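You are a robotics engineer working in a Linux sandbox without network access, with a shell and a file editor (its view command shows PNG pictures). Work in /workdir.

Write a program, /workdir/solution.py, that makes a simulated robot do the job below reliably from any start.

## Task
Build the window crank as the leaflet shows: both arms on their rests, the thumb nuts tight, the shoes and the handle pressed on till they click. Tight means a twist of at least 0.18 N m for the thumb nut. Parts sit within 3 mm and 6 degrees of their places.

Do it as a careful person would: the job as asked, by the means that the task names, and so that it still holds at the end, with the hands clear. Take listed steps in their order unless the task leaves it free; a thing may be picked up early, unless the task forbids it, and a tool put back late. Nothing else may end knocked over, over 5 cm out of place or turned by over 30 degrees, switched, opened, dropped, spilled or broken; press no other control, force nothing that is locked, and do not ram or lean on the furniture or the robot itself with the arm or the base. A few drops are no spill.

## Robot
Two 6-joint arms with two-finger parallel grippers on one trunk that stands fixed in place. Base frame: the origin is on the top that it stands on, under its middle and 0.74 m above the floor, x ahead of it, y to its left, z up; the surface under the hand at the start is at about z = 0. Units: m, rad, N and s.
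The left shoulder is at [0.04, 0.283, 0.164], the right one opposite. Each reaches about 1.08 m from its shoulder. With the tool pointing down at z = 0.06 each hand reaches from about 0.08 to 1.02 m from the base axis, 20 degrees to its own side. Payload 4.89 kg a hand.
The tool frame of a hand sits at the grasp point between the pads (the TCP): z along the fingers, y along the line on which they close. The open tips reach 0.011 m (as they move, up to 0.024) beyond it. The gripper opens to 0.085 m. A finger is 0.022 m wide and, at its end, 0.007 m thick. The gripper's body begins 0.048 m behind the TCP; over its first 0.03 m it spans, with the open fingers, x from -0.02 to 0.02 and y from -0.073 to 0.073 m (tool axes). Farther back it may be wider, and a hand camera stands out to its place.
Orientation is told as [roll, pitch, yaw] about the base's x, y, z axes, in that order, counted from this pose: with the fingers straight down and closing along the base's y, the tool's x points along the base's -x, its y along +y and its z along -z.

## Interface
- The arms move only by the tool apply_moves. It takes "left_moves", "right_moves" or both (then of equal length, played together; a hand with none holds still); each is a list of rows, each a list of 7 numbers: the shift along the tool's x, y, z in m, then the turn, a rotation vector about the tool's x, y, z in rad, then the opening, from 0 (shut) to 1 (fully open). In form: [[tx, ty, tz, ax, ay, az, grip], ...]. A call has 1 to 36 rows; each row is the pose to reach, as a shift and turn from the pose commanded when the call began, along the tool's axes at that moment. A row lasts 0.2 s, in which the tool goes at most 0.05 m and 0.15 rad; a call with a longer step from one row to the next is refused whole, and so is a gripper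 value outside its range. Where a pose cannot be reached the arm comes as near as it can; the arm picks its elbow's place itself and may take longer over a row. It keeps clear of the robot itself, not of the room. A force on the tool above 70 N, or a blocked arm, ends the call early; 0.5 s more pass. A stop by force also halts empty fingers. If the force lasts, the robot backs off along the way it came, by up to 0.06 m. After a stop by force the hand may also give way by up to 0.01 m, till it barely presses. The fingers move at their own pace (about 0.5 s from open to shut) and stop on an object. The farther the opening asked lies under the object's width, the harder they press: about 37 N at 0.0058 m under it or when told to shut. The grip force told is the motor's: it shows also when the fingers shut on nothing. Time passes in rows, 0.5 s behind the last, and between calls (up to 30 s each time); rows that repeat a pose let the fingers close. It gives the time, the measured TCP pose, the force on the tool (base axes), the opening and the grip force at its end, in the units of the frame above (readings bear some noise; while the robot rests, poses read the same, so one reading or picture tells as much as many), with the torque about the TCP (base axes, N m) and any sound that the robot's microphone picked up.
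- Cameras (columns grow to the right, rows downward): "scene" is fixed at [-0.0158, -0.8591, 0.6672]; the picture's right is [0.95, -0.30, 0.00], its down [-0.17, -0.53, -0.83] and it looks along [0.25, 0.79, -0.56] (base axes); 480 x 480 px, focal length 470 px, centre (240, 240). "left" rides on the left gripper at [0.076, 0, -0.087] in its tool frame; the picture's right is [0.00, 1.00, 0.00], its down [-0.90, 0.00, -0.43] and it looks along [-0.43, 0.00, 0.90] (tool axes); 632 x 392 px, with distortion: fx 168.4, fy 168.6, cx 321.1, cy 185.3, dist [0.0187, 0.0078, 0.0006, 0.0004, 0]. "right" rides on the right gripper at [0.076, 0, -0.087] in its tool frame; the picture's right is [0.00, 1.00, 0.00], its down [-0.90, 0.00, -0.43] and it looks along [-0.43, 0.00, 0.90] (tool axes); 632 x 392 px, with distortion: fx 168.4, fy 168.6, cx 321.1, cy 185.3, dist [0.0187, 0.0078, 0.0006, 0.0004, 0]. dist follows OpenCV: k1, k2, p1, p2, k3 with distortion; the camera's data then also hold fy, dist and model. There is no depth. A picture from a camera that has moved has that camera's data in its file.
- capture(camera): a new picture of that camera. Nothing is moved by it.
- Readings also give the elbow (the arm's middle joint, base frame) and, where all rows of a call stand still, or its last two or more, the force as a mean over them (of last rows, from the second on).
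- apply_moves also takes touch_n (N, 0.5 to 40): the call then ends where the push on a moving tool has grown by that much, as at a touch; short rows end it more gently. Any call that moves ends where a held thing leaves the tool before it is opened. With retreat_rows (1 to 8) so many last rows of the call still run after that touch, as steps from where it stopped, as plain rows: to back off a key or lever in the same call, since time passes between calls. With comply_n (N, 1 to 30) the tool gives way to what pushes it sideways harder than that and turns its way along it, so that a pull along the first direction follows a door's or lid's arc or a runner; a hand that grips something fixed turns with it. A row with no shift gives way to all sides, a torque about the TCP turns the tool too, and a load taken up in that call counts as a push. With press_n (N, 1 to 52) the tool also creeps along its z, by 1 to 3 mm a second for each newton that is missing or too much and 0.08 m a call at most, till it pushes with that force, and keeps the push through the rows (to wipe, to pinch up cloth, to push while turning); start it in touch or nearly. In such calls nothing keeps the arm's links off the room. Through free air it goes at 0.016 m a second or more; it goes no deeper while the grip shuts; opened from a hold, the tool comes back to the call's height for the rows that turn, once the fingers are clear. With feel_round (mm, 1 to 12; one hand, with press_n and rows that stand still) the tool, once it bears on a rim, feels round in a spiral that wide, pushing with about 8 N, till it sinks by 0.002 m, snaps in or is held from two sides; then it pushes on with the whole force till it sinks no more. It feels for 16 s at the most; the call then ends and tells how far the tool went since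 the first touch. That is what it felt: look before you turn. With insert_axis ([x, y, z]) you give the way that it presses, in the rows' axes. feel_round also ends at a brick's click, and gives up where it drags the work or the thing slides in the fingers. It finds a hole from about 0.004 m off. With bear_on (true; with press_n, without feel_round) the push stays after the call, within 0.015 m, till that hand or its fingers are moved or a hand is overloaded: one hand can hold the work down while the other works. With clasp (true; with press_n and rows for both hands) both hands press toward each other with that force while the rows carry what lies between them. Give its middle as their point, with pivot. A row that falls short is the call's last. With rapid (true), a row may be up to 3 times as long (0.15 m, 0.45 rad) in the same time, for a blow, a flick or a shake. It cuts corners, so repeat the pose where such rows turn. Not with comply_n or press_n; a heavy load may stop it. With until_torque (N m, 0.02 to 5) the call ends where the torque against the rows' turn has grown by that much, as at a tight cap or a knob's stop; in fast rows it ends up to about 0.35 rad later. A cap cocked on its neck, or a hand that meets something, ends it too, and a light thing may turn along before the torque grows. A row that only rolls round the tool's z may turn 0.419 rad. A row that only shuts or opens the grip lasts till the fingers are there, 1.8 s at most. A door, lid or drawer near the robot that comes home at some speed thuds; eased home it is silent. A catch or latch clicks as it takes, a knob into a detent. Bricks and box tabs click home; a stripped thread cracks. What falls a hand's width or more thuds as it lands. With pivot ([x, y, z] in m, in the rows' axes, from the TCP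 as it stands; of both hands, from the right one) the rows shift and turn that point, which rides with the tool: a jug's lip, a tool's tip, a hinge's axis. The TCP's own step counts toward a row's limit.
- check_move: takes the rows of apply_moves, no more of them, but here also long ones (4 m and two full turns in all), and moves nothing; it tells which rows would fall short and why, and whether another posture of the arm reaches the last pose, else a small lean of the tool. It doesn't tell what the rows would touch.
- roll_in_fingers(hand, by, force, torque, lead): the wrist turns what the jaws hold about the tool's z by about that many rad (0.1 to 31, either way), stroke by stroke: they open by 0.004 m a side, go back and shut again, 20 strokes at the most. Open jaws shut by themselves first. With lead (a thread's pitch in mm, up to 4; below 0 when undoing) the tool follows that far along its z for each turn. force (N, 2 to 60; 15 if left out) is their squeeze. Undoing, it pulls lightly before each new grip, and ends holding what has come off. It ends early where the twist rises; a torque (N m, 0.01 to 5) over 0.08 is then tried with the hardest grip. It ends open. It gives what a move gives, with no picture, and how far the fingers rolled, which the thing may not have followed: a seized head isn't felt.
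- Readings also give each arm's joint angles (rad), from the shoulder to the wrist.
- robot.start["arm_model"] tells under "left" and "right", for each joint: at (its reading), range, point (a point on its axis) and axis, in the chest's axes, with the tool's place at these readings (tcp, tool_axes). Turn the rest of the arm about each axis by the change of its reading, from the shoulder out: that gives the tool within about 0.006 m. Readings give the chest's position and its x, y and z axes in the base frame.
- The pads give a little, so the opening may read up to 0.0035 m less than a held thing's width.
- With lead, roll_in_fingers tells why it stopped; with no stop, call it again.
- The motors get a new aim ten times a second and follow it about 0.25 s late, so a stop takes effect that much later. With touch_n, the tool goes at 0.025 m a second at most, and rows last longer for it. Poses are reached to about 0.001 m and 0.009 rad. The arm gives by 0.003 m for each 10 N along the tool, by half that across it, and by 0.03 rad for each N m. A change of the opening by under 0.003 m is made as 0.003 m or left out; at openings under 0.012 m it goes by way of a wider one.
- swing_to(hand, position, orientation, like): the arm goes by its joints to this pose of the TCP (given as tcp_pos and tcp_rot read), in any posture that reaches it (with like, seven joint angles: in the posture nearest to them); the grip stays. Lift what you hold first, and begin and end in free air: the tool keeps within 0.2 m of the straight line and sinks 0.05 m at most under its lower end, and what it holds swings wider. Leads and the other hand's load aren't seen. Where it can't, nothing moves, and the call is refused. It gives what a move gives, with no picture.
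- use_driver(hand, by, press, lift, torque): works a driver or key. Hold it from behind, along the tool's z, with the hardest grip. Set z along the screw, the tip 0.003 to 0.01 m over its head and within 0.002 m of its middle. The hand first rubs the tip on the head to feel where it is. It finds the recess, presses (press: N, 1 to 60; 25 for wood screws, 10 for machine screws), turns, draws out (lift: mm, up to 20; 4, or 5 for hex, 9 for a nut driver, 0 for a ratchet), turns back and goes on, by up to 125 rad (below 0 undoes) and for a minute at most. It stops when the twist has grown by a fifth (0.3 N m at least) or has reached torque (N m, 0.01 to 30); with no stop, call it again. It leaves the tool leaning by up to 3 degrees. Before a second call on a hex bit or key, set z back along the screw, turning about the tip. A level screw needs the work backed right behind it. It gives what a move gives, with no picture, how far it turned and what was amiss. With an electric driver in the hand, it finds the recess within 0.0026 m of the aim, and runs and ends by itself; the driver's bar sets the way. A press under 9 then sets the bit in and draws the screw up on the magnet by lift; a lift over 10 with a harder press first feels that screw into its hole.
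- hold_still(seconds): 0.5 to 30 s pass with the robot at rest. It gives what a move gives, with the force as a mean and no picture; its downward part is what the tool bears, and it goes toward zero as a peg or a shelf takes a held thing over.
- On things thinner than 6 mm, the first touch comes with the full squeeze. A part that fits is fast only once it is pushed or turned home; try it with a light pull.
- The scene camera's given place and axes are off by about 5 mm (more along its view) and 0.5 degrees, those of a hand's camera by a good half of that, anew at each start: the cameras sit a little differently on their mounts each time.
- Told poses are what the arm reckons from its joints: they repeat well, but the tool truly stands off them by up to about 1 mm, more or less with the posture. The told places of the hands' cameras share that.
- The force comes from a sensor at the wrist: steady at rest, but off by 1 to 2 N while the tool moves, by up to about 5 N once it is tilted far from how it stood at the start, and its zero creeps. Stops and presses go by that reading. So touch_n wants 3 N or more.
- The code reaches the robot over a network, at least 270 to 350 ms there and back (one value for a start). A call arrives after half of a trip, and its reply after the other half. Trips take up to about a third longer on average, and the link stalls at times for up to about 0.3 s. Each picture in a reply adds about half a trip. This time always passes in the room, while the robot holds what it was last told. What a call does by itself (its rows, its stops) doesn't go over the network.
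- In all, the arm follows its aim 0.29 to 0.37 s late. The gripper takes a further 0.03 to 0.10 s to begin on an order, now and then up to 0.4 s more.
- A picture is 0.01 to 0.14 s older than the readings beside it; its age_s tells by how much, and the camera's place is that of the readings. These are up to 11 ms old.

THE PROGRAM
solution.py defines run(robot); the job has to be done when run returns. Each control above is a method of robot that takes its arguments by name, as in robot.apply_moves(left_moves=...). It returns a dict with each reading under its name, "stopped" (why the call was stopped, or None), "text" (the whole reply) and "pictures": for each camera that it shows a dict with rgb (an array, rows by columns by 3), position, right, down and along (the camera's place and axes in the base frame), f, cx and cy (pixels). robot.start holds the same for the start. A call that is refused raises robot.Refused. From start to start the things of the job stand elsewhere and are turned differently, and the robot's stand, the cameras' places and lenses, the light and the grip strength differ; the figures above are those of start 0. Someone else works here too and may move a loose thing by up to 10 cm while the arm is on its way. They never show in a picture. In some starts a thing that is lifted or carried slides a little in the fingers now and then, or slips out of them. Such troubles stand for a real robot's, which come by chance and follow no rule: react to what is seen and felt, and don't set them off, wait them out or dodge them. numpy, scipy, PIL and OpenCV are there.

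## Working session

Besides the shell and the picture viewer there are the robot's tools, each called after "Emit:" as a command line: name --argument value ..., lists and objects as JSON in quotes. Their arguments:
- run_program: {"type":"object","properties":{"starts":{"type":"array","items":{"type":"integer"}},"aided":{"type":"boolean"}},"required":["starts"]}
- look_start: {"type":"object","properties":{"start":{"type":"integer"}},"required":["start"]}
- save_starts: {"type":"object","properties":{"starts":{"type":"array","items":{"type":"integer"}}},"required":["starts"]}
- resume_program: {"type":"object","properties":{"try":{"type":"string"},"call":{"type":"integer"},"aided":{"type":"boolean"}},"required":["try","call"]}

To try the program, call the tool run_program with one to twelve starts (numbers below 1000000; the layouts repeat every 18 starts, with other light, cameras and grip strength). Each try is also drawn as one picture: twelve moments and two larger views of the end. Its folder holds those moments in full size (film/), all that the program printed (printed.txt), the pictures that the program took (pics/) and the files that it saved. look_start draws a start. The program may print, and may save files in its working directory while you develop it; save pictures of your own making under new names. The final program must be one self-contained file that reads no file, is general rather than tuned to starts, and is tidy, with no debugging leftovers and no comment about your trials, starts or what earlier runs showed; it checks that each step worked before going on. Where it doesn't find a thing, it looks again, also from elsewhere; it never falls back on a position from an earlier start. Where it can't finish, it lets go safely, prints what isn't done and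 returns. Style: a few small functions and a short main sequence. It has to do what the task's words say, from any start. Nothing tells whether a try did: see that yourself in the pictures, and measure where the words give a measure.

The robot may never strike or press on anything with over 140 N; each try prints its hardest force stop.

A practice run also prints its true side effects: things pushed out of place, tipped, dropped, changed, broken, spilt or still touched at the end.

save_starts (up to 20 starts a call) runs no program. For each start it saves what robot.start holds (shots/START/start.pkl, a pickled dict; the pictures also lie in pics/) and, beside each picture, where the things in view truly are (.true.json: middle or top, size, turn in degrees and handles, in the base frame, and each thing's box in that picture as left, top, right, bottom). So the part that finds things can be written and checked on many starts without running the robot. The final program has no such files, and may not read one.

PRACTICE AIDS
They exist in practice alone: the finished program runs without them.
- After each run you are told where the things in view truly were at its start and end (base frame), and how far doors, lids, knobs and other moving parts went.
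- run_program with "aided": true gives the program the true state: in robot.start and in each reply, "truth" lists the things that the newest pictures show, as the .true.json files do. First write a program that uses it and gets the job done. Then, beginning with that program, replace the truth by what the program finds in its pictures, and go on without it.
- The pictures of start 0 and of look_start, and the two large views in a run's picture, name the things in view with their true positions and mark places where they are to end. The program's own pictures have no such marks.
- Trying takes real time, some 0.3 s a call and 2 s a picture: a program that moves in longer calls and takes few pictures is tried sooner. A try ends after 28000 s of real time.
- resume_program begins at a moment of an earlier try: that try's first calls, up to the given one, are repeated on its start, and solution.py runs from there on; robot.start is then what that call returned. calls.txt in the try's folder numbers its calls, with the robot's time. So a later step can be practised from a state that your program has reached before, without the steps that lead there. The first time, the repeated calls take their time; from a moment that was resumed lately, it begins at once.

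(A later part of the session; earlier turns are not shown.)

```bash
cd /workdir && cat src/40_view.py src/45_find.py
```

```text
# ---------------------------------------------------------------- pictures

MOUNT = frame([0.0762, 0, -0.0865], [-0.4305, 0, 0.9026], Y)
TONES = np.array([[0.33, 0.34, 0.33], [1, -1, 0], [0.5, 0.5, -1]], np.float32)
MATERIALS = ("table", "wood", "brass", "grey", "white", "black")


def hues(rgb):
    """Brightness, redness and blueness, as logarithms."""
    r, g, b = np.log(cv2.GaussianBlur(rgb.astype(np.float32), (0, 0), 0.7) + 4).transpose(2, 0, 1)
    return g, r - g, b - g


def table_hue(rgb):
    """The greenest common hue of a picture; all other hues are taken against it."""
    _, red, blue = hues(rgb)
    steps = np.arange(-0.5, 0.3, 0.01)
    counts = cv2.GaussianBlur(np.histogram2d(red.ravel(), blue.ravel(), [steps, steps])[0], (0, 0), 1)
    best = np.argmax(counts * np.exp(-20 * np.maximum(steps[:-1, None], -0.22)))
    return steps[list(np.unravel_index(best, counts.shape))] + 0.005


def paint(rgb, table):
    """For each material, how much each pixel looks like it."""
    light, red, blue = hues(rgb)
    red, blue = red - np.float32(table[0]), blue - np.float32(table[1])

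    def near(r, b, r_range, b_range):
        return np.exp(-((red - r) / r_range) ** 4 - ((blue - b) / b_range) ** 4)

    table, wood, grey = near(0, 0, 0.045, 0.07), near(0.35, -0.27, 0.14, 0.2), near(0.115, 0.03, 0.065, 0.14)
    ground = table + wood + np.float32(1e-3)
    light = light - cv2.blur(light * ground, (41, 41)) / cv2.blur(ground, (41, 41))
    white = np.clip(0.5 + (light + 0.1) / 0.3, 0, 1)
    black = np.clip(0.5 - (light + 0.2) / 0.3, 0, 1) * near(0.11, 0.03, 0.09, 0.17)
    brass = np.clip(0.5 - (blue + 0.55) / 0.15, 0, 1)
    return dict(zip(MATERIALS, (table, wood, brass, grey, grey * white, black)))


def sample(image, pixels):
    return cv2.remap(image, np.atleast_3d(pixels).astype(np.float32), None, cv2.INTER_LINEAR)


class View:
    """A picture of a hand's camera, with the balls that fill the robot's arms at that moment."""

    def __init__(self, picture, hand, balls):
        self.picture, self.hand, self.balls = picture, hand, balls
        self.tool = frame(picture["position"], picture["along"], picture["right"]) @ inv(MOUNT)
        self.blockers = [(gripper_shape(hand.opening), self.tool)]

    def among(self, things):
        """Names the things that may hide what is looked for next."""
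        self.blockers[1:] = [(thing.shape, thing.pose) for thing in things if "board" not in thing.kind]
        return self

    def slopes(self):
        tones = cv2.GaussianBlur(cv2.transform(self.picture["rgb"].astype(np.float32), TONES), (0, 0), 0.8)
        return np.dstack([cv2.Sobel(tones, -1, *way, scale=1 / 8) for way in ((1, 0), (0, 1))])

    def faint(self):
        """The slope that an edge needs to stand out from the grain."""
        return 4 + 1.5 * np.median(np.abs(self.slopes[::3, ::3, 0]))

    def materials(self):
        return paint(self.picture["rgb"], self.hand.table_hue)

    @property
    def camera(self):
        return self.tool @ self.hand.mount

    @property
    def eye(self):
        return self.camera[:3, 3]

    def project(self, points):
        lens = self.picture
        x, y, z = np.moveaxis(carry(inv(self.camera), points), -1, 0)
        x, y = np.array([x, y]) / np.maximum(z, 1e-3)
        k1, k2, p1, p2, k3 = lens["dist"]
        r2 = np.minimum(x * x + y * y, 9)
        gain = 1 + r2 * (k1 + r2 * (k2 + r2 * k3))
        return np.stack([lens["f"] * (x * gain + 2 * p1 * x * y + p2 * (r2 + 2 * x * x)) + lens["cx"] - 0.5,
                         lens["fy"] * (y * gain + 2 * p2 * x * y + p1 * (r2 + 2 * y * y)) + lens["cy"] - 0.5], -1)

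    def hidden_by(self, shape, T, points, margin):
        eye = self.eye
        rays, offset = points - eye, T[:3, 3] - eye
        sideways = offset @ offset - (rays @ offset) ** 2 / (rays * rays).sum(1)
        hidden = sideways < (shape.size + margin) ** 2
        hidden[hidden] = shape.hides(T, points[hidden], eye, margin).any(0)
        return hidden

    def sees(self, points, border=3):
        """Which of the points are in the picture and not behind the robot or a blocker."""
        pixels = self.project(points)
        seen = ((pixels > border) & (pixels < np.array(self.picture["rgb"].shape[1::-1]) - 1 - border)).all(1)
        for shape, T in self.blockers:
            seen[seen] = ~self.hidden_by(shape, T, points[seen], 1.5 * MM)
        rays, spans = (points[seen] - self.eye).astype(np.float32), self.balls[:, :3] - self.eye
        far = np.linalg.norm(rays, axis=1, keepdims=True)
        grazing = np.sqrt(np.maximum((spans * spans).sum(1) - self.balls[:, 3] ** 2, 0))
        seen[seen] = ~((rays / far @ spans.T.astype(np.float32) > grazing) & (far > grazing - 0.03)).any(1)
        return seen

    def edges(self, shape, T, reach):
        """Looks for the shape's edges within reach pixels of where they should be. For each point: its place,
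        the pixels that it moves across its edge for a shift, the pixels that it is off, and the edge's clarity."""
        points, tangents = shape.edges(T, self.eye)
        keep = self.sees(points, reach + 2)
        keep[keep] = ~shape.hides(T, points[keep], self.eye).any(0)
        points, tangents = points[keep], tangents[keep]
        if not len(points):
            return points, points, np.zeros(0), np.zeros(0)
        pixels = self.project(points)
        rates = (self.project(points[:, None] + 1e-5 * np.eye(3)) - pixels[:, None]) / 1e-5
        normals = np.einsum("ni,nij->nj", tangents, rates) @ [[0, 1], [-1, 0]]
        normals /= np.linalg.norm(normals, axis=1, keepdims=True) + 1e-9
        offsets = np.arange(-reach - 0.5, reach + 0.6, 0.5)
        slopes = sample(self.slopes, pixels[:, None] + offsets[:, None] * normals[:, None])
        across = slopes[..., :3] * normals[:, None, :1] + slopes[..., 3:] * normals[:, None, 1:]
        strength = np.linalg.norm(across, axis=2)
        before, here, after = strength[:, :-2], strength[:, 1:-1], strength[:, 2:]
        peaks = np.where((here >= before) & (here >= after), here * np.exp(-(offsets[1:-1] / reach) ** 2), 0)
        best = np.arange(len(points)), peaks.argmax(1)
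        before, here, after = before[best], here[best], after[best]
        misses = offsets[best[1] + 1] + np.clip(0.25 * (before - after) / np.minimum(before - 2 * here + after, -1e-6), -0.25, 0.25)
        square = np.minimum(here ** 2 / ((slopes[best[0], best[1] + 1] ** 2).sum(1) + 1e-6) / 0.8, 1)
        clarity = (peaks[best] > 0) * square * here ** 2 / (here ** 2 + self.faint ** 2)
        return points, np.einsum("nij,nj->ni", rates, normals), misses, clarity


def fit(shape, start, views, leeway, reaches=(4, 2.5, 1.5, 1.5), axes=np.eye(3), calibrate=False):
    """The pose near start at which the shape's edges lie on those of the views. Leeway is how far it may be off
    along and about the axes, in mm and degrees. With calibrate the camera's mount is corrected as well."""
    T, hand = start, views[0].hand
    scale = np.repeat([MM, DEG], 3)
    prior = np.zeros((12, 12))
    prior[:6, :6] = np.kron(np.eye(2), axes.T) / (np.array(leeway) * scale)[:, None]
    prior[6:, 6:] = np.diag(1 / (np.array([3, 3, 4, 0.4, 0.4, 0.4]) * scale))
    count = 12 if calibrate else 6
    for reach in reaches:
        rows, misses, weights = [], [], []
        for view in views:
            points, rates, miss, clarity = view.edges(shape, T, reach)
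            R = view.camera[:3, :3]
            rows.append(np.c_[rates, np.cross(points - T[:3, 3], rates), -rates @ R, -np.cross(points - view.eye, rates) @ R])
            misses.append(miss)
            weights.append(clarity * min(1, 60 / max(len(miss), 1)) / 0.4 ** 2)
        rows, misses, weights = np.concatenate(rows)[:, :count], np.concatenate(misses), np.concatenate(weights)
        stiffness = (prior.T @ prior)[:count, :count]
        strain = np.r_[difference(T, start), difference(inv(MOUNT) @ hand.mount, np.eye(4))][:count]
        step = np.zeros(count)
        for _ in range(4):
            weighted = rows.T * (weights / (1 + ((misses - rows @ step) * 3 / reach) ** 2))
            step = np.linalg.solve(weighted @ rows + stiffness, weighted @ misses - stiffness @ strain)
        T = nudged(T, step[:6])
        if calibrate:
            hand.mount = hand.mount @ nudged(np.eye(4), step[6:])
    return T


def support(shape, T, views):
    """For each edge point in sight, from 0 to 1, how well the views bear it out."""
    found = [view.edges(shape, T, 1.5) for view in views]
    return np.concatenate([clarity * np.exp(-(misses / 0.8) ** 2) for _, _, misses, clarity in found])


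def evidence(shape, T, views):
    return (support(shape, T, views) - 0.35).sum()


# ---------------------------------------------------------------- finding things

PITCH = 2 * MM
GROUND = np.stack(np.meshgrid(np.arange(-0.04, 0.66, PITCH), np.arange(-1, 1, PITCH), 0, indexing="ij"), -1)[:, :, 0]
# The height of each kind's origin as it usually lies, and the height of the outline that it shows from above.
HEIGHTS = {"base": (0, 64), "leaflet": (0, 5), "board": (0, 9), "worm": (25, 25), "arm": (21, 25), "cover": (7, 25),
           "handle": (18, 18), "bushing": (12, 13), "shoe": (12, 12), "nut": (15, 15)}
# The heights on which each kind can lie level.
RESTS = collections.defaultdict(lambda: (0, 9), worm=(0, 9, 17.2), arm=(0, 9, 21))
LEAFLET_FOOT = Shape("grey").box((-210, 210), (0, 24), (0, 1)).made_of("any").box((-215, 215), (24, 50), (0, 1))


@functools.cache
def stencils(kind):
    """Filters, one per material, that answer to the kind's top view, for each way that it may lie;
    also their stride on the ground grid and their radius."""
    shape = LEAFLET_FOOT if kind == "leaflet" else SHAPES[kind]
    middle = (shape.skin.min(0) + shape.skin.max(0)) / 2 * [1, 1, 0]
    stride = 1 if kind in STOCK else 3
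    radius = int(np.linalg.norm((shape.skin - middle)[:, :2], axis=1).max() / PITCH / stride) + 7
    steps = np.arange(-radius, radius + 1) * PITCH * stride
    points = np.stack(np.meshgrid(steps, steps, -1, indexing="ij"), -1).reshape(-1, 3)
    found = []
    for lie in [shift(-middle), turn(np.pi * Y) @ shift(-middle)][:2 if kind == "handle" else 1]:
        labels, filters = np.full(len(points), "", object), {}
        for solid, hidden in zip(shape.solids, shape.hides(lie, points, 1e3 * Z, 0)):
            labels[hidden] = solid.material
        for material in set(labels) - {"", "any"}:
            inside = (labels == material).reshape(len(steps), -1)
            gaps = cv2.distanceTransform((~inside).astype(np.uint8), cv2.DIST_L2, 5)
            around = (gaps > 1.5 / stride) & (gaps < 1.5 + 4 / stride) & (labels != "any").reshape(gaps.shape)
            filters[material] = (inside / inside.sum() - around / around.sum()).astype(np.float32)
        for yaw in [0] if kind in ROUND else range(0, 360, 6 if kind in STOCK else 3):
            spin = cv2.getRotationMatrix2D((radius, radius), yaw, 1)
            found.append((turn(yaw * DEG * Z) @ lie, {m: cv2.warpAffine(f, spin, f.shape) / len(filters) for m, f in filters.items()}))
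    return found, stride, steps[-1]


def window(centre, radius):
    return tuple(slice(max(0, int((c - radius - low) / PITCH)), max(1, int((c + radius - low) / PITCH)))
                 for c, low in zip(centre[:2], GROUND[0, 0]))


def top_view(view, points, known):
    """The materials that the view shows at a grid of points, and where it shows them rather than the known things."""
    rays = points.reshape(-1, 3) - view.eye
    seen = view.among(()).sees(view.eye + rays)
    for thing in known:
        seen[seen] = ~view.hidden_by(thing.shape, thing.pose, view.eye - rays[seen] * view.eye[2] / rays[0, 2], 3 * MM)
    seen, pixels = seen.reshape(points.shape[:2]), view.project(points)
    return {name: np.where(seen, sample(image, pixels), np.float32(0.3)) for name, image in view.materials.items()}, seen


def sighting(kind, view, known, centre, radius, open_ground):
    """The pose within radius of centre at which the view looks most like the kind, after its score from 0 to 1."""
    origin, face = np.array(HEIGHTS[kind]) * MM
    lies, stride, rim = stencils(kind)
    points, allowed = (grid[window(centre, radius + rim)][::stride, ::stride] for grid in (GROUND, open_ground))
    points = points + face * Z
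    if min(points.shape) == 0:
        return 0, None
    maps, _ = top_view(view, points, [thing for thing in known if "board" not in thing.kind])
    allowed = allowed & (np.linalg.norm((points - centre)[..., :2], axis=2) < radius)
    best = 0, None
    for lie, filters in lies:
        scores = allowed * sum(cv2.filter2D(maps[m] - 0.3, -1, f, borderType=cv2.BORDER_CONSTANT) for m, f in filters.items())
        if scores.max() > best[0]:
            best = scores.max(), shift(points.reshape(-1, 3)[scores.argmax()] + (origin - face) * Z) @ lie
    return best


def meeting_point(views, points):
    """The point nearest to the rays from each view's eye through its point."""
    squares = [np.eye(3) - np.outer(*[unit(point - view.eye)] * 2) for view, point in zip(views, points)]
    return np.linalg.solve(sum(squares) + 1e-3 * np.eye(3), sum(S @ p for S, p in zip(squares, points)) + 1e-3 * points[0])


def refined(shape, poses, views, tilt):
    """The best of the poses after fitting, each free to tilt by about so many degrees."""
    for reaches, kept in (((5, 3), 8), ((3, 2, 1.5, 1.5), 1)):
        poses = [fit(shape, T, views, (4, 4, 4, tilt, tilt, 15), reaches) for T in poses]
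        poses = sorted(poses, key=lambda T: -evidence(shape, T, views))[:kept]
    return poses[0]


def measure(kind, views, sighted):
    """The full pose of a part from close views and the poses at which they sighted it. A part is taken to lie
    level, on the table or on its board, unless the views speak clearly for a lean."""
    shape, middle = SHAPES[kind], middle_of(kind)
    centre = shift(meeting_point(views, [carry(T, middle) for T in sighted]))
    lies = [turn(np.pi * X), np.eye(4)] if kind in ROUND else [shift(-carry(T, middle)) @ T for T in sighted]
    levels = [refined(shape, [centre @ lie], views, 0.01) for lie in lies]
    levels = [shift(0, 0, rest * MM - lowest(shape, T)) @ T for T in levels for rest in RESTS[kind]]
    level = max((fit(shape, T, views, (3, 3, 0.3, 0.01, 0.01, 5)) for T in levels), key=lambda T: evidence(shape, T, views))
    tilts = (25, 55, 90, 125, 155) if kind in ROUND else (10, 22)
    turns = [turn(tilt * DEG * heading(a)) for tilt in tilts for a in np.arange(0, 360, 30) * DEG]
    leaning = refined(shape, [centre @ R @ lie for R in turns for lie in lies[kind in ROUND:]], views, 15)
    gain = (evidence(shape, leaning, views) - evidence(shape, level, views)) / max(len(support(shape, level, views)), 1)
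    return leaning if gain > 0.09 and (kind not in ROUND or abs(leaning[2, 2]) < np.cos(7 * DEG)) else level


def lowest(shape, T):
    return carry(T, shape.skin)[:, 2].min()
```

```bash
cd /workdir && cat src/50_arm.py src/60_hand.py src/70_cell.py
```

```text
# ---------------------------------------------------------------- the arms' reach

DOWN = np.diag([-1.0, 1.0, -1.0, 1.0])
JOINTS = [0, 1, 3, 4, 5, 6]
PARKS = [np.array([pan, -0.3, 1.0, 0.7, np.pi / 2, 0.0]) for pan in (-0.7, 0.0, 0.55)]
EASE = np.array([0.3, 0.0, 1.9, 1.9, np.pi / 2, 0.0])
HAND_BALLS = np.array([[0, 0, -0.085, 0.04], [0, 0.038, -0.07, 0.03], [0, -0.038, -0.07, 0.03],
                       [0.082, 0, -0.099, 0.032], [0.05, 0, -0.12, 0.025]])


def upright(position, yaw=0.0):
    """A tool pose with the fingers straight down."""
    return shift(position) @ turn(yaw * Z) @ DOWN


def balls_along(a, b, radius, count):
    return np.c_[np.linspace(a, b, count), np.full(count, radius)]


def ball_gap(a, b):
    return (np.linalg.norm(a[:, None, :3] - b[None, :, :3], axis=2) - a[:, None, 3] - b[None, :, 3]).min()


class Arm:
    """The links of one arm. The left one is reckoned as the mirror image of a right one."""

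    def __init__(self, start, side):
        model = start["arm_model"][side]
        self.mirror = np.diag([1.0, -1.0 if side == "left" else 1.0, 1.0, 1.0])
        points = carry(self.mirror, np.array(model["point"])[JOINTS] + start["chest position"])
        tcp = carry(self.mirror, np.add(model["tcp"], start["chest position"]))
        across = heading(model["at"][0] + np.pi / 2)
        flat = points - np.outer(points @ across, across)
        link = unit(carry(self.mirror, model["axis"][5]))
        self.root = points[0]
        self.offsets = (points - self.root) @ across
        self.upper, self.fore = np.linalg.norm(flat[2:4] - flat[1:3], axis=1)
        self.wrist = abs((points[5] - points[4]) @ link)
        self.tool = np.linalg.norm(np.cross(tcp - points[4], link))
        self.limits = np.array(model["range"])[JOINTS] + [0.04, -0.04]

    def solve(self, T):
        """The joint angles for a tool pose, elbow up; None if it is out of reach."""
        T = self.mirror @ T @ self.mirror
        z = T[:3, 2]
        centre = T[:3, 3] - self.tool * z - self.root
        radius = np.hypot(*centre[:2])
        if radius < self.offsets[4] + 0.02:
            return None
        pan = np.arctan2(centre[1], centre[0]) - np.arcsin(self.offsets[4] / radius)
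        forward, across = heading(pan), heading(pan + np.pi / 2)
        if abs(z @ across) > 0.93:
            return None
        link = unit(np.cross(z, across))
        out, up = (centre - self.wrist * link) @ np.c_[forward, Z]
        bend = (out ** 2 + up ** 2 - self.upper ** 2 - self.fore ** 2) / (2 * self.upper * self.fore)
        if abs(bend) > 0.97:
            return None
        bend = np.arccos(bend)
        lift = np.arctan2(out, up) - np.arctan2(self.fore * np.sin(bend), self.upper + self.fore * np.cos(bend))
        nod = lift + bend + np.arctan2(link[2], link @ forward)
        roll = np.arctan2(T[:3, 1] @ link, -T[:3, 0] @ link)
        angles = np.array([pan, lift, bend, nod, np.arccos(z @ across), roll])
        return angles if ((self.limits[:, 0] < angles) & (angles < self.limits[:, 1])).all() else None

    def chain(self, angles):
        """The tool pose at these angles, and balls that fill the arm's root, its forearm and its hand."""
        pan, lift, bend, nod, swing, roll = angles
        forward, across = heading(pan), heading(pan + np.pi / 2)
        upper, fore, link = (np.sin(a) * forward + np.cos(a) * Z
                             for a in (lift, lift + bend, lift + bend - nod + np.pi / 2))
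        z = np.cos(swing) * across + np.sin(swing) * np.cross(across, link)
        elbow = self.root + self.upper * upper
        wrist = elbow + self.fore * fore + self.offsets[3] * across
        knuckle = wrist + (self.offsets[4] - self.offsets[3]) * across
        centre = knuckle + self.wrist * link
        T = frame(centre + self.tool * z, z, -link) @ turn(roll * Z)
        side = self.offsets[1] * across
        root = np.r_[balls_along(self.root - 0.15 * Z, self.root + 0.02 * Z, 0.066, 5),
                     balls_along(self.root, self.root + 1.1 * side, 0.062, 4),
                     balls_along(self.root + side, elbow + side, 0.055, 10)]
        forearm = np.r_[balls_along(elbow + 1.1 * side, elbow, 0.062, 4), balls_along(elbow, wrist, 0.045, 10)]
        hand = np.r_[balls_along(wrist - 0.02 * across, knuckle, 0.042, 4),
                     balls_along(knuckle - 0.02 * link, centre, 0.042, 4),
                     balls_along(centre - 0.02 * z, centre + 0.14 * z, 0.04, 5),
                     np.c_[carry(T, HAND_BALLS[:, :3]), HAND_BALLS[:, 3]]]
        return (self.mirror @ T @ self.mirror, *(balls @ self.mirror for balls in (root, forearm, hand)))


# ---------------------------------------------------------------- the hands

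FULL = 0.085
TIGHT = 0.27  # N m, half as much again as the nuts need


class Trouble(Exception):
    """A step went wrong or cannot be done as things stand."""


class NoWay(Trouble):
    """The planned pose cannot be reached; nothing is amiss with the work."""


def tip_reach(opening):
    """How far the finger tips stand beyond the TCP: they swing forward as they shut."""
    return np.sqrt(0.0575 ** 2 - (opening / 2 - 0.0057) ** 2) - 0.033


@functools.lru_cache(64)
def finger_points(opening):
    """Points on the skin of both fingers, in the tool frame."""
    pad = [(x, y, z) for x in (-11, -5.5, 0, 5.5, 11) for y in (0, 7) for z in (0, 6, 12, 20, 28, 37)]
    back = [(x, y, z) for x in (-8, 0, 8) for y, z in ((11, 9), (15, 17), (20, 26), (26, 36), (32, 46), (34, 58))]
    points = np.array(pad + back) * MM * [1, 1, -1] + [0, opening / 2, tip_reach(opening)]
    return np.r_[points, points * [1, -1, 1]]


def gripper_shape(opening):
    s, tip, inner = Shape(), tip_reach(opening) / MM, opening / 2 / MM
    for k in (-1, 1):
        s.box((-11, 11), (k * (inner + 1.5), k * (inner + 7)), (tip - 38, tip - 1.5))
        s.box((-8, 8), (k * (inner + 5), k * (inner + 13)), (tip - 45, tip - 7))
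        s.box((-20, 20), (k * (0.72 * inner + 2), k * (inner + 34)), (-90, tip - 42))
    return s.box((-20, 20), (-75, 75), (-140, -50)).box((-38, 38), (-75, 75), (-140, -70))


def steps_needed(poses, step):
    gaps = np.array([difference(b, a) for a, b in zip(poses, poses[1:])])
    return max(np.linalg.norm(gaps[:, :3], axis=1).max() / step, np.linalg.norm(gaps[:, 3:], axis=1).max() / 0.14)


def straight(start, goal, step=0.04):
    count = max(1, int(np.ceil(steps_needed([start, goal], step))))
    return [nudged(start, difference(goal, start) * k / count) for k in range(1, count + 1)]


class Hand:
    def __init__(self, robot, side):
        self.robot, self.side = robot, side
        self.arm = Arm(robot.start, side)
        self.mount, self.table_hue = MOUNT, None
        self.skew = np.eye(4)  # where this hand sees the base, in the frame of the base
        self.load, self.hold = None, None  # the part in the fingers, and its pose in the tool frame
        self.source = None  # the pose in which that part lay
        self.gap, self.heard = FULL, ""
        self.read(robot.start)
        self.aim = self.pose

    def read(self, reply):
        self.reply = reply
        self.heard += str(reply.get("heard", ""))
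        self.pose = shift(reply[self.side + "_tcp_pos"])
        self.pose[:3, :3] = Rotation.from_euler("xyz", reply[self.side + "_tcp_rot"]).as_matrix() @ DOWN[:3, :3]
        self.angles = np.array(reply[self.side + "_joint angles"])[JOINTS]
        self.opening = reply[self.side + "_opening"]
        self.force = np.array(reply[self.side + "_force"])
        if self.load:
            self.load.pose = self.pose @ self.hold

    def call(self, control, **arguments):
        try:
            return getattr(self.robot, control)(**arguments)
        except self.robot.Refused as refusal:
            raise Trouble(f"{control} was refused: {refusal}") from None

    def carry_as(self, T):
        """Notes the load's present pose."""
        self.load.pose, self.hold = T, inv(self.pose) @ T

    def check_load(self):
        """Raises Trouble if the fingers have lost their load, and notes where the part may have landed."""
        if self.load and self.opening < 0.6 * self.load.width:
            part, self.load = self.load, None
            part.pose = shift(*part.middle[:2], 0.012) @ shift(-middle_of(part.kind))
            raise Trouble(f"the {part.kind} slipped out of the fingers")

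    def rows(self, poses):
        """The poses as rows from the present aim, with turns that go on smoothly past half a round."""
        rows, last = [], np.zeros(3)
        for T in inv(self.aim) @ np.array(poses):
            ways = rotvec(T) - np.outer((0, 1, -1), unit(rotvec(T) + 1e-12) * 2 * np.pi)
            last = min(ways, key=lambda way: np.linalg.norm(way - last))
            rows.append([*map(float, T[:3, 3]), *map(float, last), self.gap / FULL])
        return {self.side + "_moves": rows}

    def objection(self, poses):
        """The first of the poses that the robot's own guard would keep the arm from, if there is one."""
        poses = [poses[k] for k in np.linspace(len(poses) - 1, 0, min(len(poses), 36)).round().astype(int)[::-1]]
        short = re.search(r"fall short: row (\d+)", self.call("check_move", **self.rows(poses))["text"])
        return poses[int(short[1]) - 1] if short else None

    def follow(self, poses, **options):
        """Runs the poses as rows. Returns why the arm stopped, if it did."""
        while poses:
            poses = [T for a, b in zip([self.aim, *poses], poses) for T in straight(a, b, 0.048)]
            run, poses = poses[:36], poses[36:]
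            self.read(self.call("apply_moves", **self.rows(run), **options))
            aim = run[-1]
            error = difference(self.pose, aim)
            if self.reply["stopped"] or "press_n" in options or np.linalg.norm(error[:3]) > 3 * MM:
                self.aim = self.pose
            else:
                self.aim = nudged(aim, error * np.repeat([1.0 if distance(aim, self.aim) > 0.04 else 0.4, 0.3], 3))
            self.check_load()
            if self.reply["stopped"] or distance(self.pose, aim) > 0.02 and not options:
                return self.reply["stopped"] or "it fell short"
        return None

    def glide(self, goal, step=0.04, **options):
        return self.follow(straight(self.aim, goal, step), **options)

    def settle(self, goal):
        """Goes to the pose, and tries again while the joints' friction leaves the tool off it."""
        for _ in range(5):
            self.glide(goal)
            if distance(self.pose, goal) < 0.3 * MM and np.linalg.norm(difference(self.pose, goal)[3:]) < 0.25 * DEG:
                break

    def press(self, force, way=None, rows=2, **options):
        """Pushes along the tool, or in the given direction."""
        if way is not None:
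            options["insert_axis"] = [float(c) for c in way @ self.aim[:3, :3]]
        self.follow([self.aim] * rows, press_n=force, **options)

    def screw(self):
        """Rolls the nut between the fingers down its thread. Returns whether it came tight."""
        for _ in range(5):
            self.read(self.call("roll_in_fingers", hand=self.side, by=31, force=20, torque=TIGHT, lead=1.5))
            self.aim = self.pose
            if "stopped:" in self.reply["text"]:
                break
        return "torque asked for" in self.reply["text"]

    def set_gap(self, gap):
        self.gap = float(np.clip(gap, 0, FULL))
        self.follow([self.aim])

    def let_go(self, play=8 * MM):
        self.load = None
        self.set_gap(self.opening + play)

    def strain(self, T):
        """How unlike the arm's ease a tool pose is."""
        angles = self.arm.solve(T)
        if angles is None:
            return np.inf
        return (angle_between(T[:3, 2], -Z) / (35 * DEG)) ** 2 + 0.12 * np.abs(angles - EASE).sum()


# ---------------------------------------------------------------- the workplace and ways through it

BERTH = 0.038  # a distance from the robot itself at which its own guard has nothing against an arm
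SKIES = (0.08, 0.15, 0.19)  # heights of travel; a part is carried at the lowest that is clear
MAST = np.r_[balls_along([0, 0, 0.03], [0, 0, 0.08], 0.06, 2), balls_along([0.04, 0, 0.09], [-0.08, 0, 0.09], 0.035, 4),
             balls_along([-0.01, 0, 0.1], [-0.2, 0, 1.0], 0.04, 16)]


def ground_index(points):
    cells = np.round((points[..., :2] - GROUND[0, 0, :2]) / PITCH).astype(int)
    return tuple(np.clip(cells, 0, np.array(GROUND.shape[:2]) - 1).T)


class Cell:
    """The robot's hands and what is known of the bench. Whatever else stands on it counts as clutter."""

    def __init__(self, robot):
        self.hands = [Hand(robot, side) for side in ("left", "right")]
        self.things = [Thing("foot", shift(carry(hand.arm.mirror, hand.arm.root) * [1, 1, 0])) for hand in self.hands]
        self.base = None
        self.wall = 0.63  # how far ahead the bench ends
        self.clutter_top, self.clutter_gaps = 0.0, np.ones(GROUND.shape[:2])
        self.placing = None  # the part that is being built in, and its seat
        self.berth = BERTH
        self.barred = []  # what has proved impossible: a hand, its pose and the other arm's angles
        self.dice = np.random.default_rng(0)

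    def other(self, hand):
        return self.hands[hand is self.hands[0]]

    def all(self, kind):
        return [thing for thing in self.things if thing.kind == kind]

    def besides(self, *things):
        return [thing for thing in self.things if thing not in things]

    def room(self, balls, but=()):
        """How far the balls keep from the table, the wall, the clutter and the known things."""
        centres, radii = balls[:, :3], balls[:, 3]
        clutter = np.hypot(self.clutter_gaps[ground_index(centres)], np.maximum(centres[:, 2] - self.clutter_top, 0))
        least = (np.min([clutter, centres[:, 2], self.wall - centres[:, 0]], axis=0) - radii).min()
        for thing in self.besides(*but, *(hand.load for hand in self.hands)):
            near = np.linalg.norm(centres - thing.pose[:3, 3], axis=1) - radii < thing.shape.size + least
            if least > 0 and near.any():
                least = min(least, (thing.shape.clearance(thing.pose, centres[near]) - radii[near]).min())
        return least

    def clear(self, hand, angles, others, margin, gaps=None, but=()):
        """Whether the arm at these angles is clear of the room, of itself and of the other arm in one of its postures.
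        The fingers are taken with the given gaps, or else as they are now and with their load."""
        if angles is None:
            return False
        T, root, forearm, front = hand.arm.chain(angles)
        points = [finger_points(gap) for gap in gaps or [hand.opening]]
        if hand.load and not gaps:
            points.append(carry(hand.hold, hand.load.shape.skin))
        fingers = np.pad(carry(T, np.concatenate(points)), ((0, 0), (0, 1)))
        if self.room(fingers, but) < margin or self.room(np.r_[forearm, front], but) < 6 * MM:
            return False
        fingers = fingers[::5]
        tool, moving = np.r_[front[-10:], fingers], np.r_[root[9:], forearm, front, fingers]
        if ball_gap(root, np.r_[front, tool]) < self.berth or ball_gap(forearm, tool) < 0.02 or ball_gap(MAST, moving) < 0.028:
            return False
        barred = [q for who, pose, q in self.barred if who is hand and steps_needed([pose, T], 0.02) < 1]
        return any(ball_gap(moving, np.concatenate(self.other(hand).arm.chain(q)[1:])) > self.berth
                   and all(np.abs(q - bar).max() > 0.1 for bar in barred) for q in others)

    def reaches(self, hand, poses, margin, **how):
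        """Whether the hand can take these poses, and rise from the last, once the other arm has made room."""
        poses = [*poses, *(shift(lift * Z) @ poses[-1] for lift in (0.04, 0.08))]
        return all(self.clear(hand, hand.arm.solve(T), PARKS, margin, **how) for T in poses)

    def rise(self, hand, T, sky, others):
        """Rows from T straight up to the travelling height, as far as they are clear, with a pause at the top."""
        lift = max(sky - T[2, 3], min(0.035, SKIES[-1] - T[2, 3]))
        rows = straight(T, shift(lift * Z) @ T, 0.02) if lift > 0.005 else []
        rows = list(itertools.takewhile(lambda T: self.clear(hand, hand.arm.solve(T), others, 0.1 * MM), rows))
        return rows + rows[-1:]

    def sweep(self, hand, stations, sky, others):
        """Rows that go by the joints through the stations, high except near both ends. None if they are not clear."""
        ends = [hand.arm.chain(q)[0][:3, 3] for q in (stations[0], stations[-1])]
        rows = []
        for a, b in zip(stations, stations[1:]):
            count = int(10 * steps_needed([hand.arm.chain(q)[0] for q in np.linspace(a, b, 11)], 0.042)) + 1
            for q in np.linspace(a, b, count + 1)[1:]:
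                rows.append(hand.arm.chain(q)[0])
                x, y, z = rows[-1][:3, 3]
                floor = min([sky] + [end[2] + 0.4 * np.hypot(x - end[0], y - end[1]) for end in ends]) - 0.015
                margin = np.interp(min(np.linalg.norm(rows[-1][:3, 3] - end) for end in ends), (0.01, 0.05), (4, 15))
                if z < floor or not self.clear(hand, q, others, margin * MM):
                    return None
            rows.append(rows[-1])
        return rows

    def route(self, hand, goal, others, then):
        """Rows to the goal: up, across and down, with detours where needed. None if no clear way is found, or if the
        robot would be in its own way at the poses to follow."""
        here, there = hand.arm.solve(hand.aim), hand.arm.solve(goal)
        if not self.clear(hand, there, others, MM) or not all(self.clear(hand, hand.arm.solve(T), others, -np.inf) for T in then):
            return None
        for sky in SKIES[int(not hand.load and distance(hand.aim, goal) > 0.12):]:
            up, down = self.rise(hand, hand.aim, sky, others), self.rise(hand, goal, sky, others)
            start = hand.arm.solve(up[-1]) if up else hand.angles if here is None else here
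            end = hand.arm.solve(down[-1]) if down else there
            for attempt in range(160 if sky == SKIES[-1] else 1):
                detour = [self.waypoint(hand, start + share * (end - start), attempt % 2)
                          for share in np.sort(self.dice.random(min(2, -(-attempt // 50))))]
                rows = all(q is not None for q in detour) and self.sweep(hand, [start, *detour, end], sky, others)
                if rows:
                    return up + rows + down[-3::-1] + [goal]
        return None

    def waypoint(self, hand, angles, by_joints):
        """Joint angles some way off the given ones, by chance."""
        if by_joints:
            return hand.arm.solve(hand.arm.chain(angles + self.dice.normal(0, 0.3, 6))[0])
        return hand.arm.solve(shift(self.dice.normal([0.02, 0, 0.06], [0.07, 0.09, 0.06])) @ hand.arm.chain(angles)[0])

    def drive(self, hand, rows):
        stopped = hand.follow(rows)
        if stopped:
            raise Trouble(f"the {hand.side} hand was stopped on its way: {stopped}")

    def go(self, hand, goal, then=()):
        """Goes to the goal by a clear way that the robot's own guard allows, too. Returns whether there was one."""
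        for _ in range(4):
            rows = self.route(hand, goal, [self.other(hand).angles], then)
            if not rows:
                break
            objection = hand.objection([*rows, *then])
            if objection is None:
                self.drive(hand, rows)
                return True
            self.barred.append((hand, objection, self.other(hand).angles))
        return False

    def park(self, hand, parks=PARKS):
        return any(self.go(hand, hand.arm.chain(park)[0]) for park in parks)

    def travel(self, hand, goal, then=()):
        """Takes the hand to the goal, after the other arm has made room for it and for the poses to follow."""
        for last in (False, True):
            if self.go(hand, goal, then) or any(self.route(hand, goal, [park], then) and self.park(self.other(hand), [park])
                                                and self.go(hand, goal, then) for park in PARKS):
                return
            if last or not self.park(hand):
                self.barred += [(hand, goal, park) for park in PARKS]
                raise NoWay(f"there is no clear way for the {hand.side} hand")

    def robot_balls(self, hand):
        """Balls that fill what the hand's camera may see of the robot, apart from its own gripper."""
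        balls = [*hand.arm.chain(hand.angles)[1:3], *self.other(hand).arm.chain(self.other(hand).angles)[1:], MAST]
        return np.concatenate(balls) + [0, 0, 0, 0.012]

    def look(self, hand):
        picture = hand.call("capture", camera=hand.side)["pictures"][hand.side]
        if hand.table_hue is None:
            hand.table_hue = table_hue(picture["rgb"])
        return View(picture, hand, self.robot_balls(hand))

    def viewpoints(self, point, reach, hands, unlike, facing):
        """Hands and tool poses that show the point from about this far, best first: from another side than the
        given views, or in the given direction."""
        options = []
        for hand, yaw, lean, further in itertools.product(hands, np.arange(0, 360, 20), (0, -20, 20, -40), (0, 0.04, 0.1, 0.18)):
            T = turn(yaw * DEG * Z) @ turn(lean * DEG * Y) @ DOWN
            sight = T[:3, :3] @ unit([-np.interp(reach, (0.15, 0.2), (0.4, 0.15)), 0, 1])
            T = shift(point - (reach + further) * sight) @ T @ shift(-MOUNT[:3, 3])
            angles = hand.arm.solve(T)
            if angles is not None:
                cost = 12 * sum(max(0, 0.65 - angle_between(sight, point - view.eye)) for view in unlike)
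                cost += 6 * angle_between(sight, facing) if facing is not None else abs(lean) / 25
                options.append((cost + 25 * further + 0.15 * np.abs(angles - hand.angles).sum(), hand, T))
        for _, hand, T in sorted(options, key=lambda option: option[0]):
            if self.reaches(hand, [T], 12 * MM, gaps=[FULL]) and self.in_sight(point, carry(T, MOUNT[:3, 3])):
                yield hand, T

    def in_sight(self, point, eye):
        tall = self.all("base") + self.all("leaflet") + self.all("foot")
        return not any(thing.shape.hides(thing.pose, point[None] + unit(eye - point) * 0.015, eye).any() for thing in tall)

    def look_at(self, point, reach, hands=None, unlike=(), facing=None):
        hands = [hand for hand in hands or self.hands if not hand.load]
        for hand, T in itertools.islice(self.viewpoints(point, reach, hands, unlike, facing), 0, 15, 3):
            with contextlib.suppress(NoWay):
                self.travel(hand, T)
                if hand.gap < FULL:
                    hand.set_gap(FULL)
                return self.look(hand)
        raise NoWay(f"no hand can look at {np.round(point, 3)}")

    def move_base(self, T):
        self.base.pose = T
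        for thing in self.things:
            if thing.seat is not None:
                thing.pose = T @ thing.seat
```

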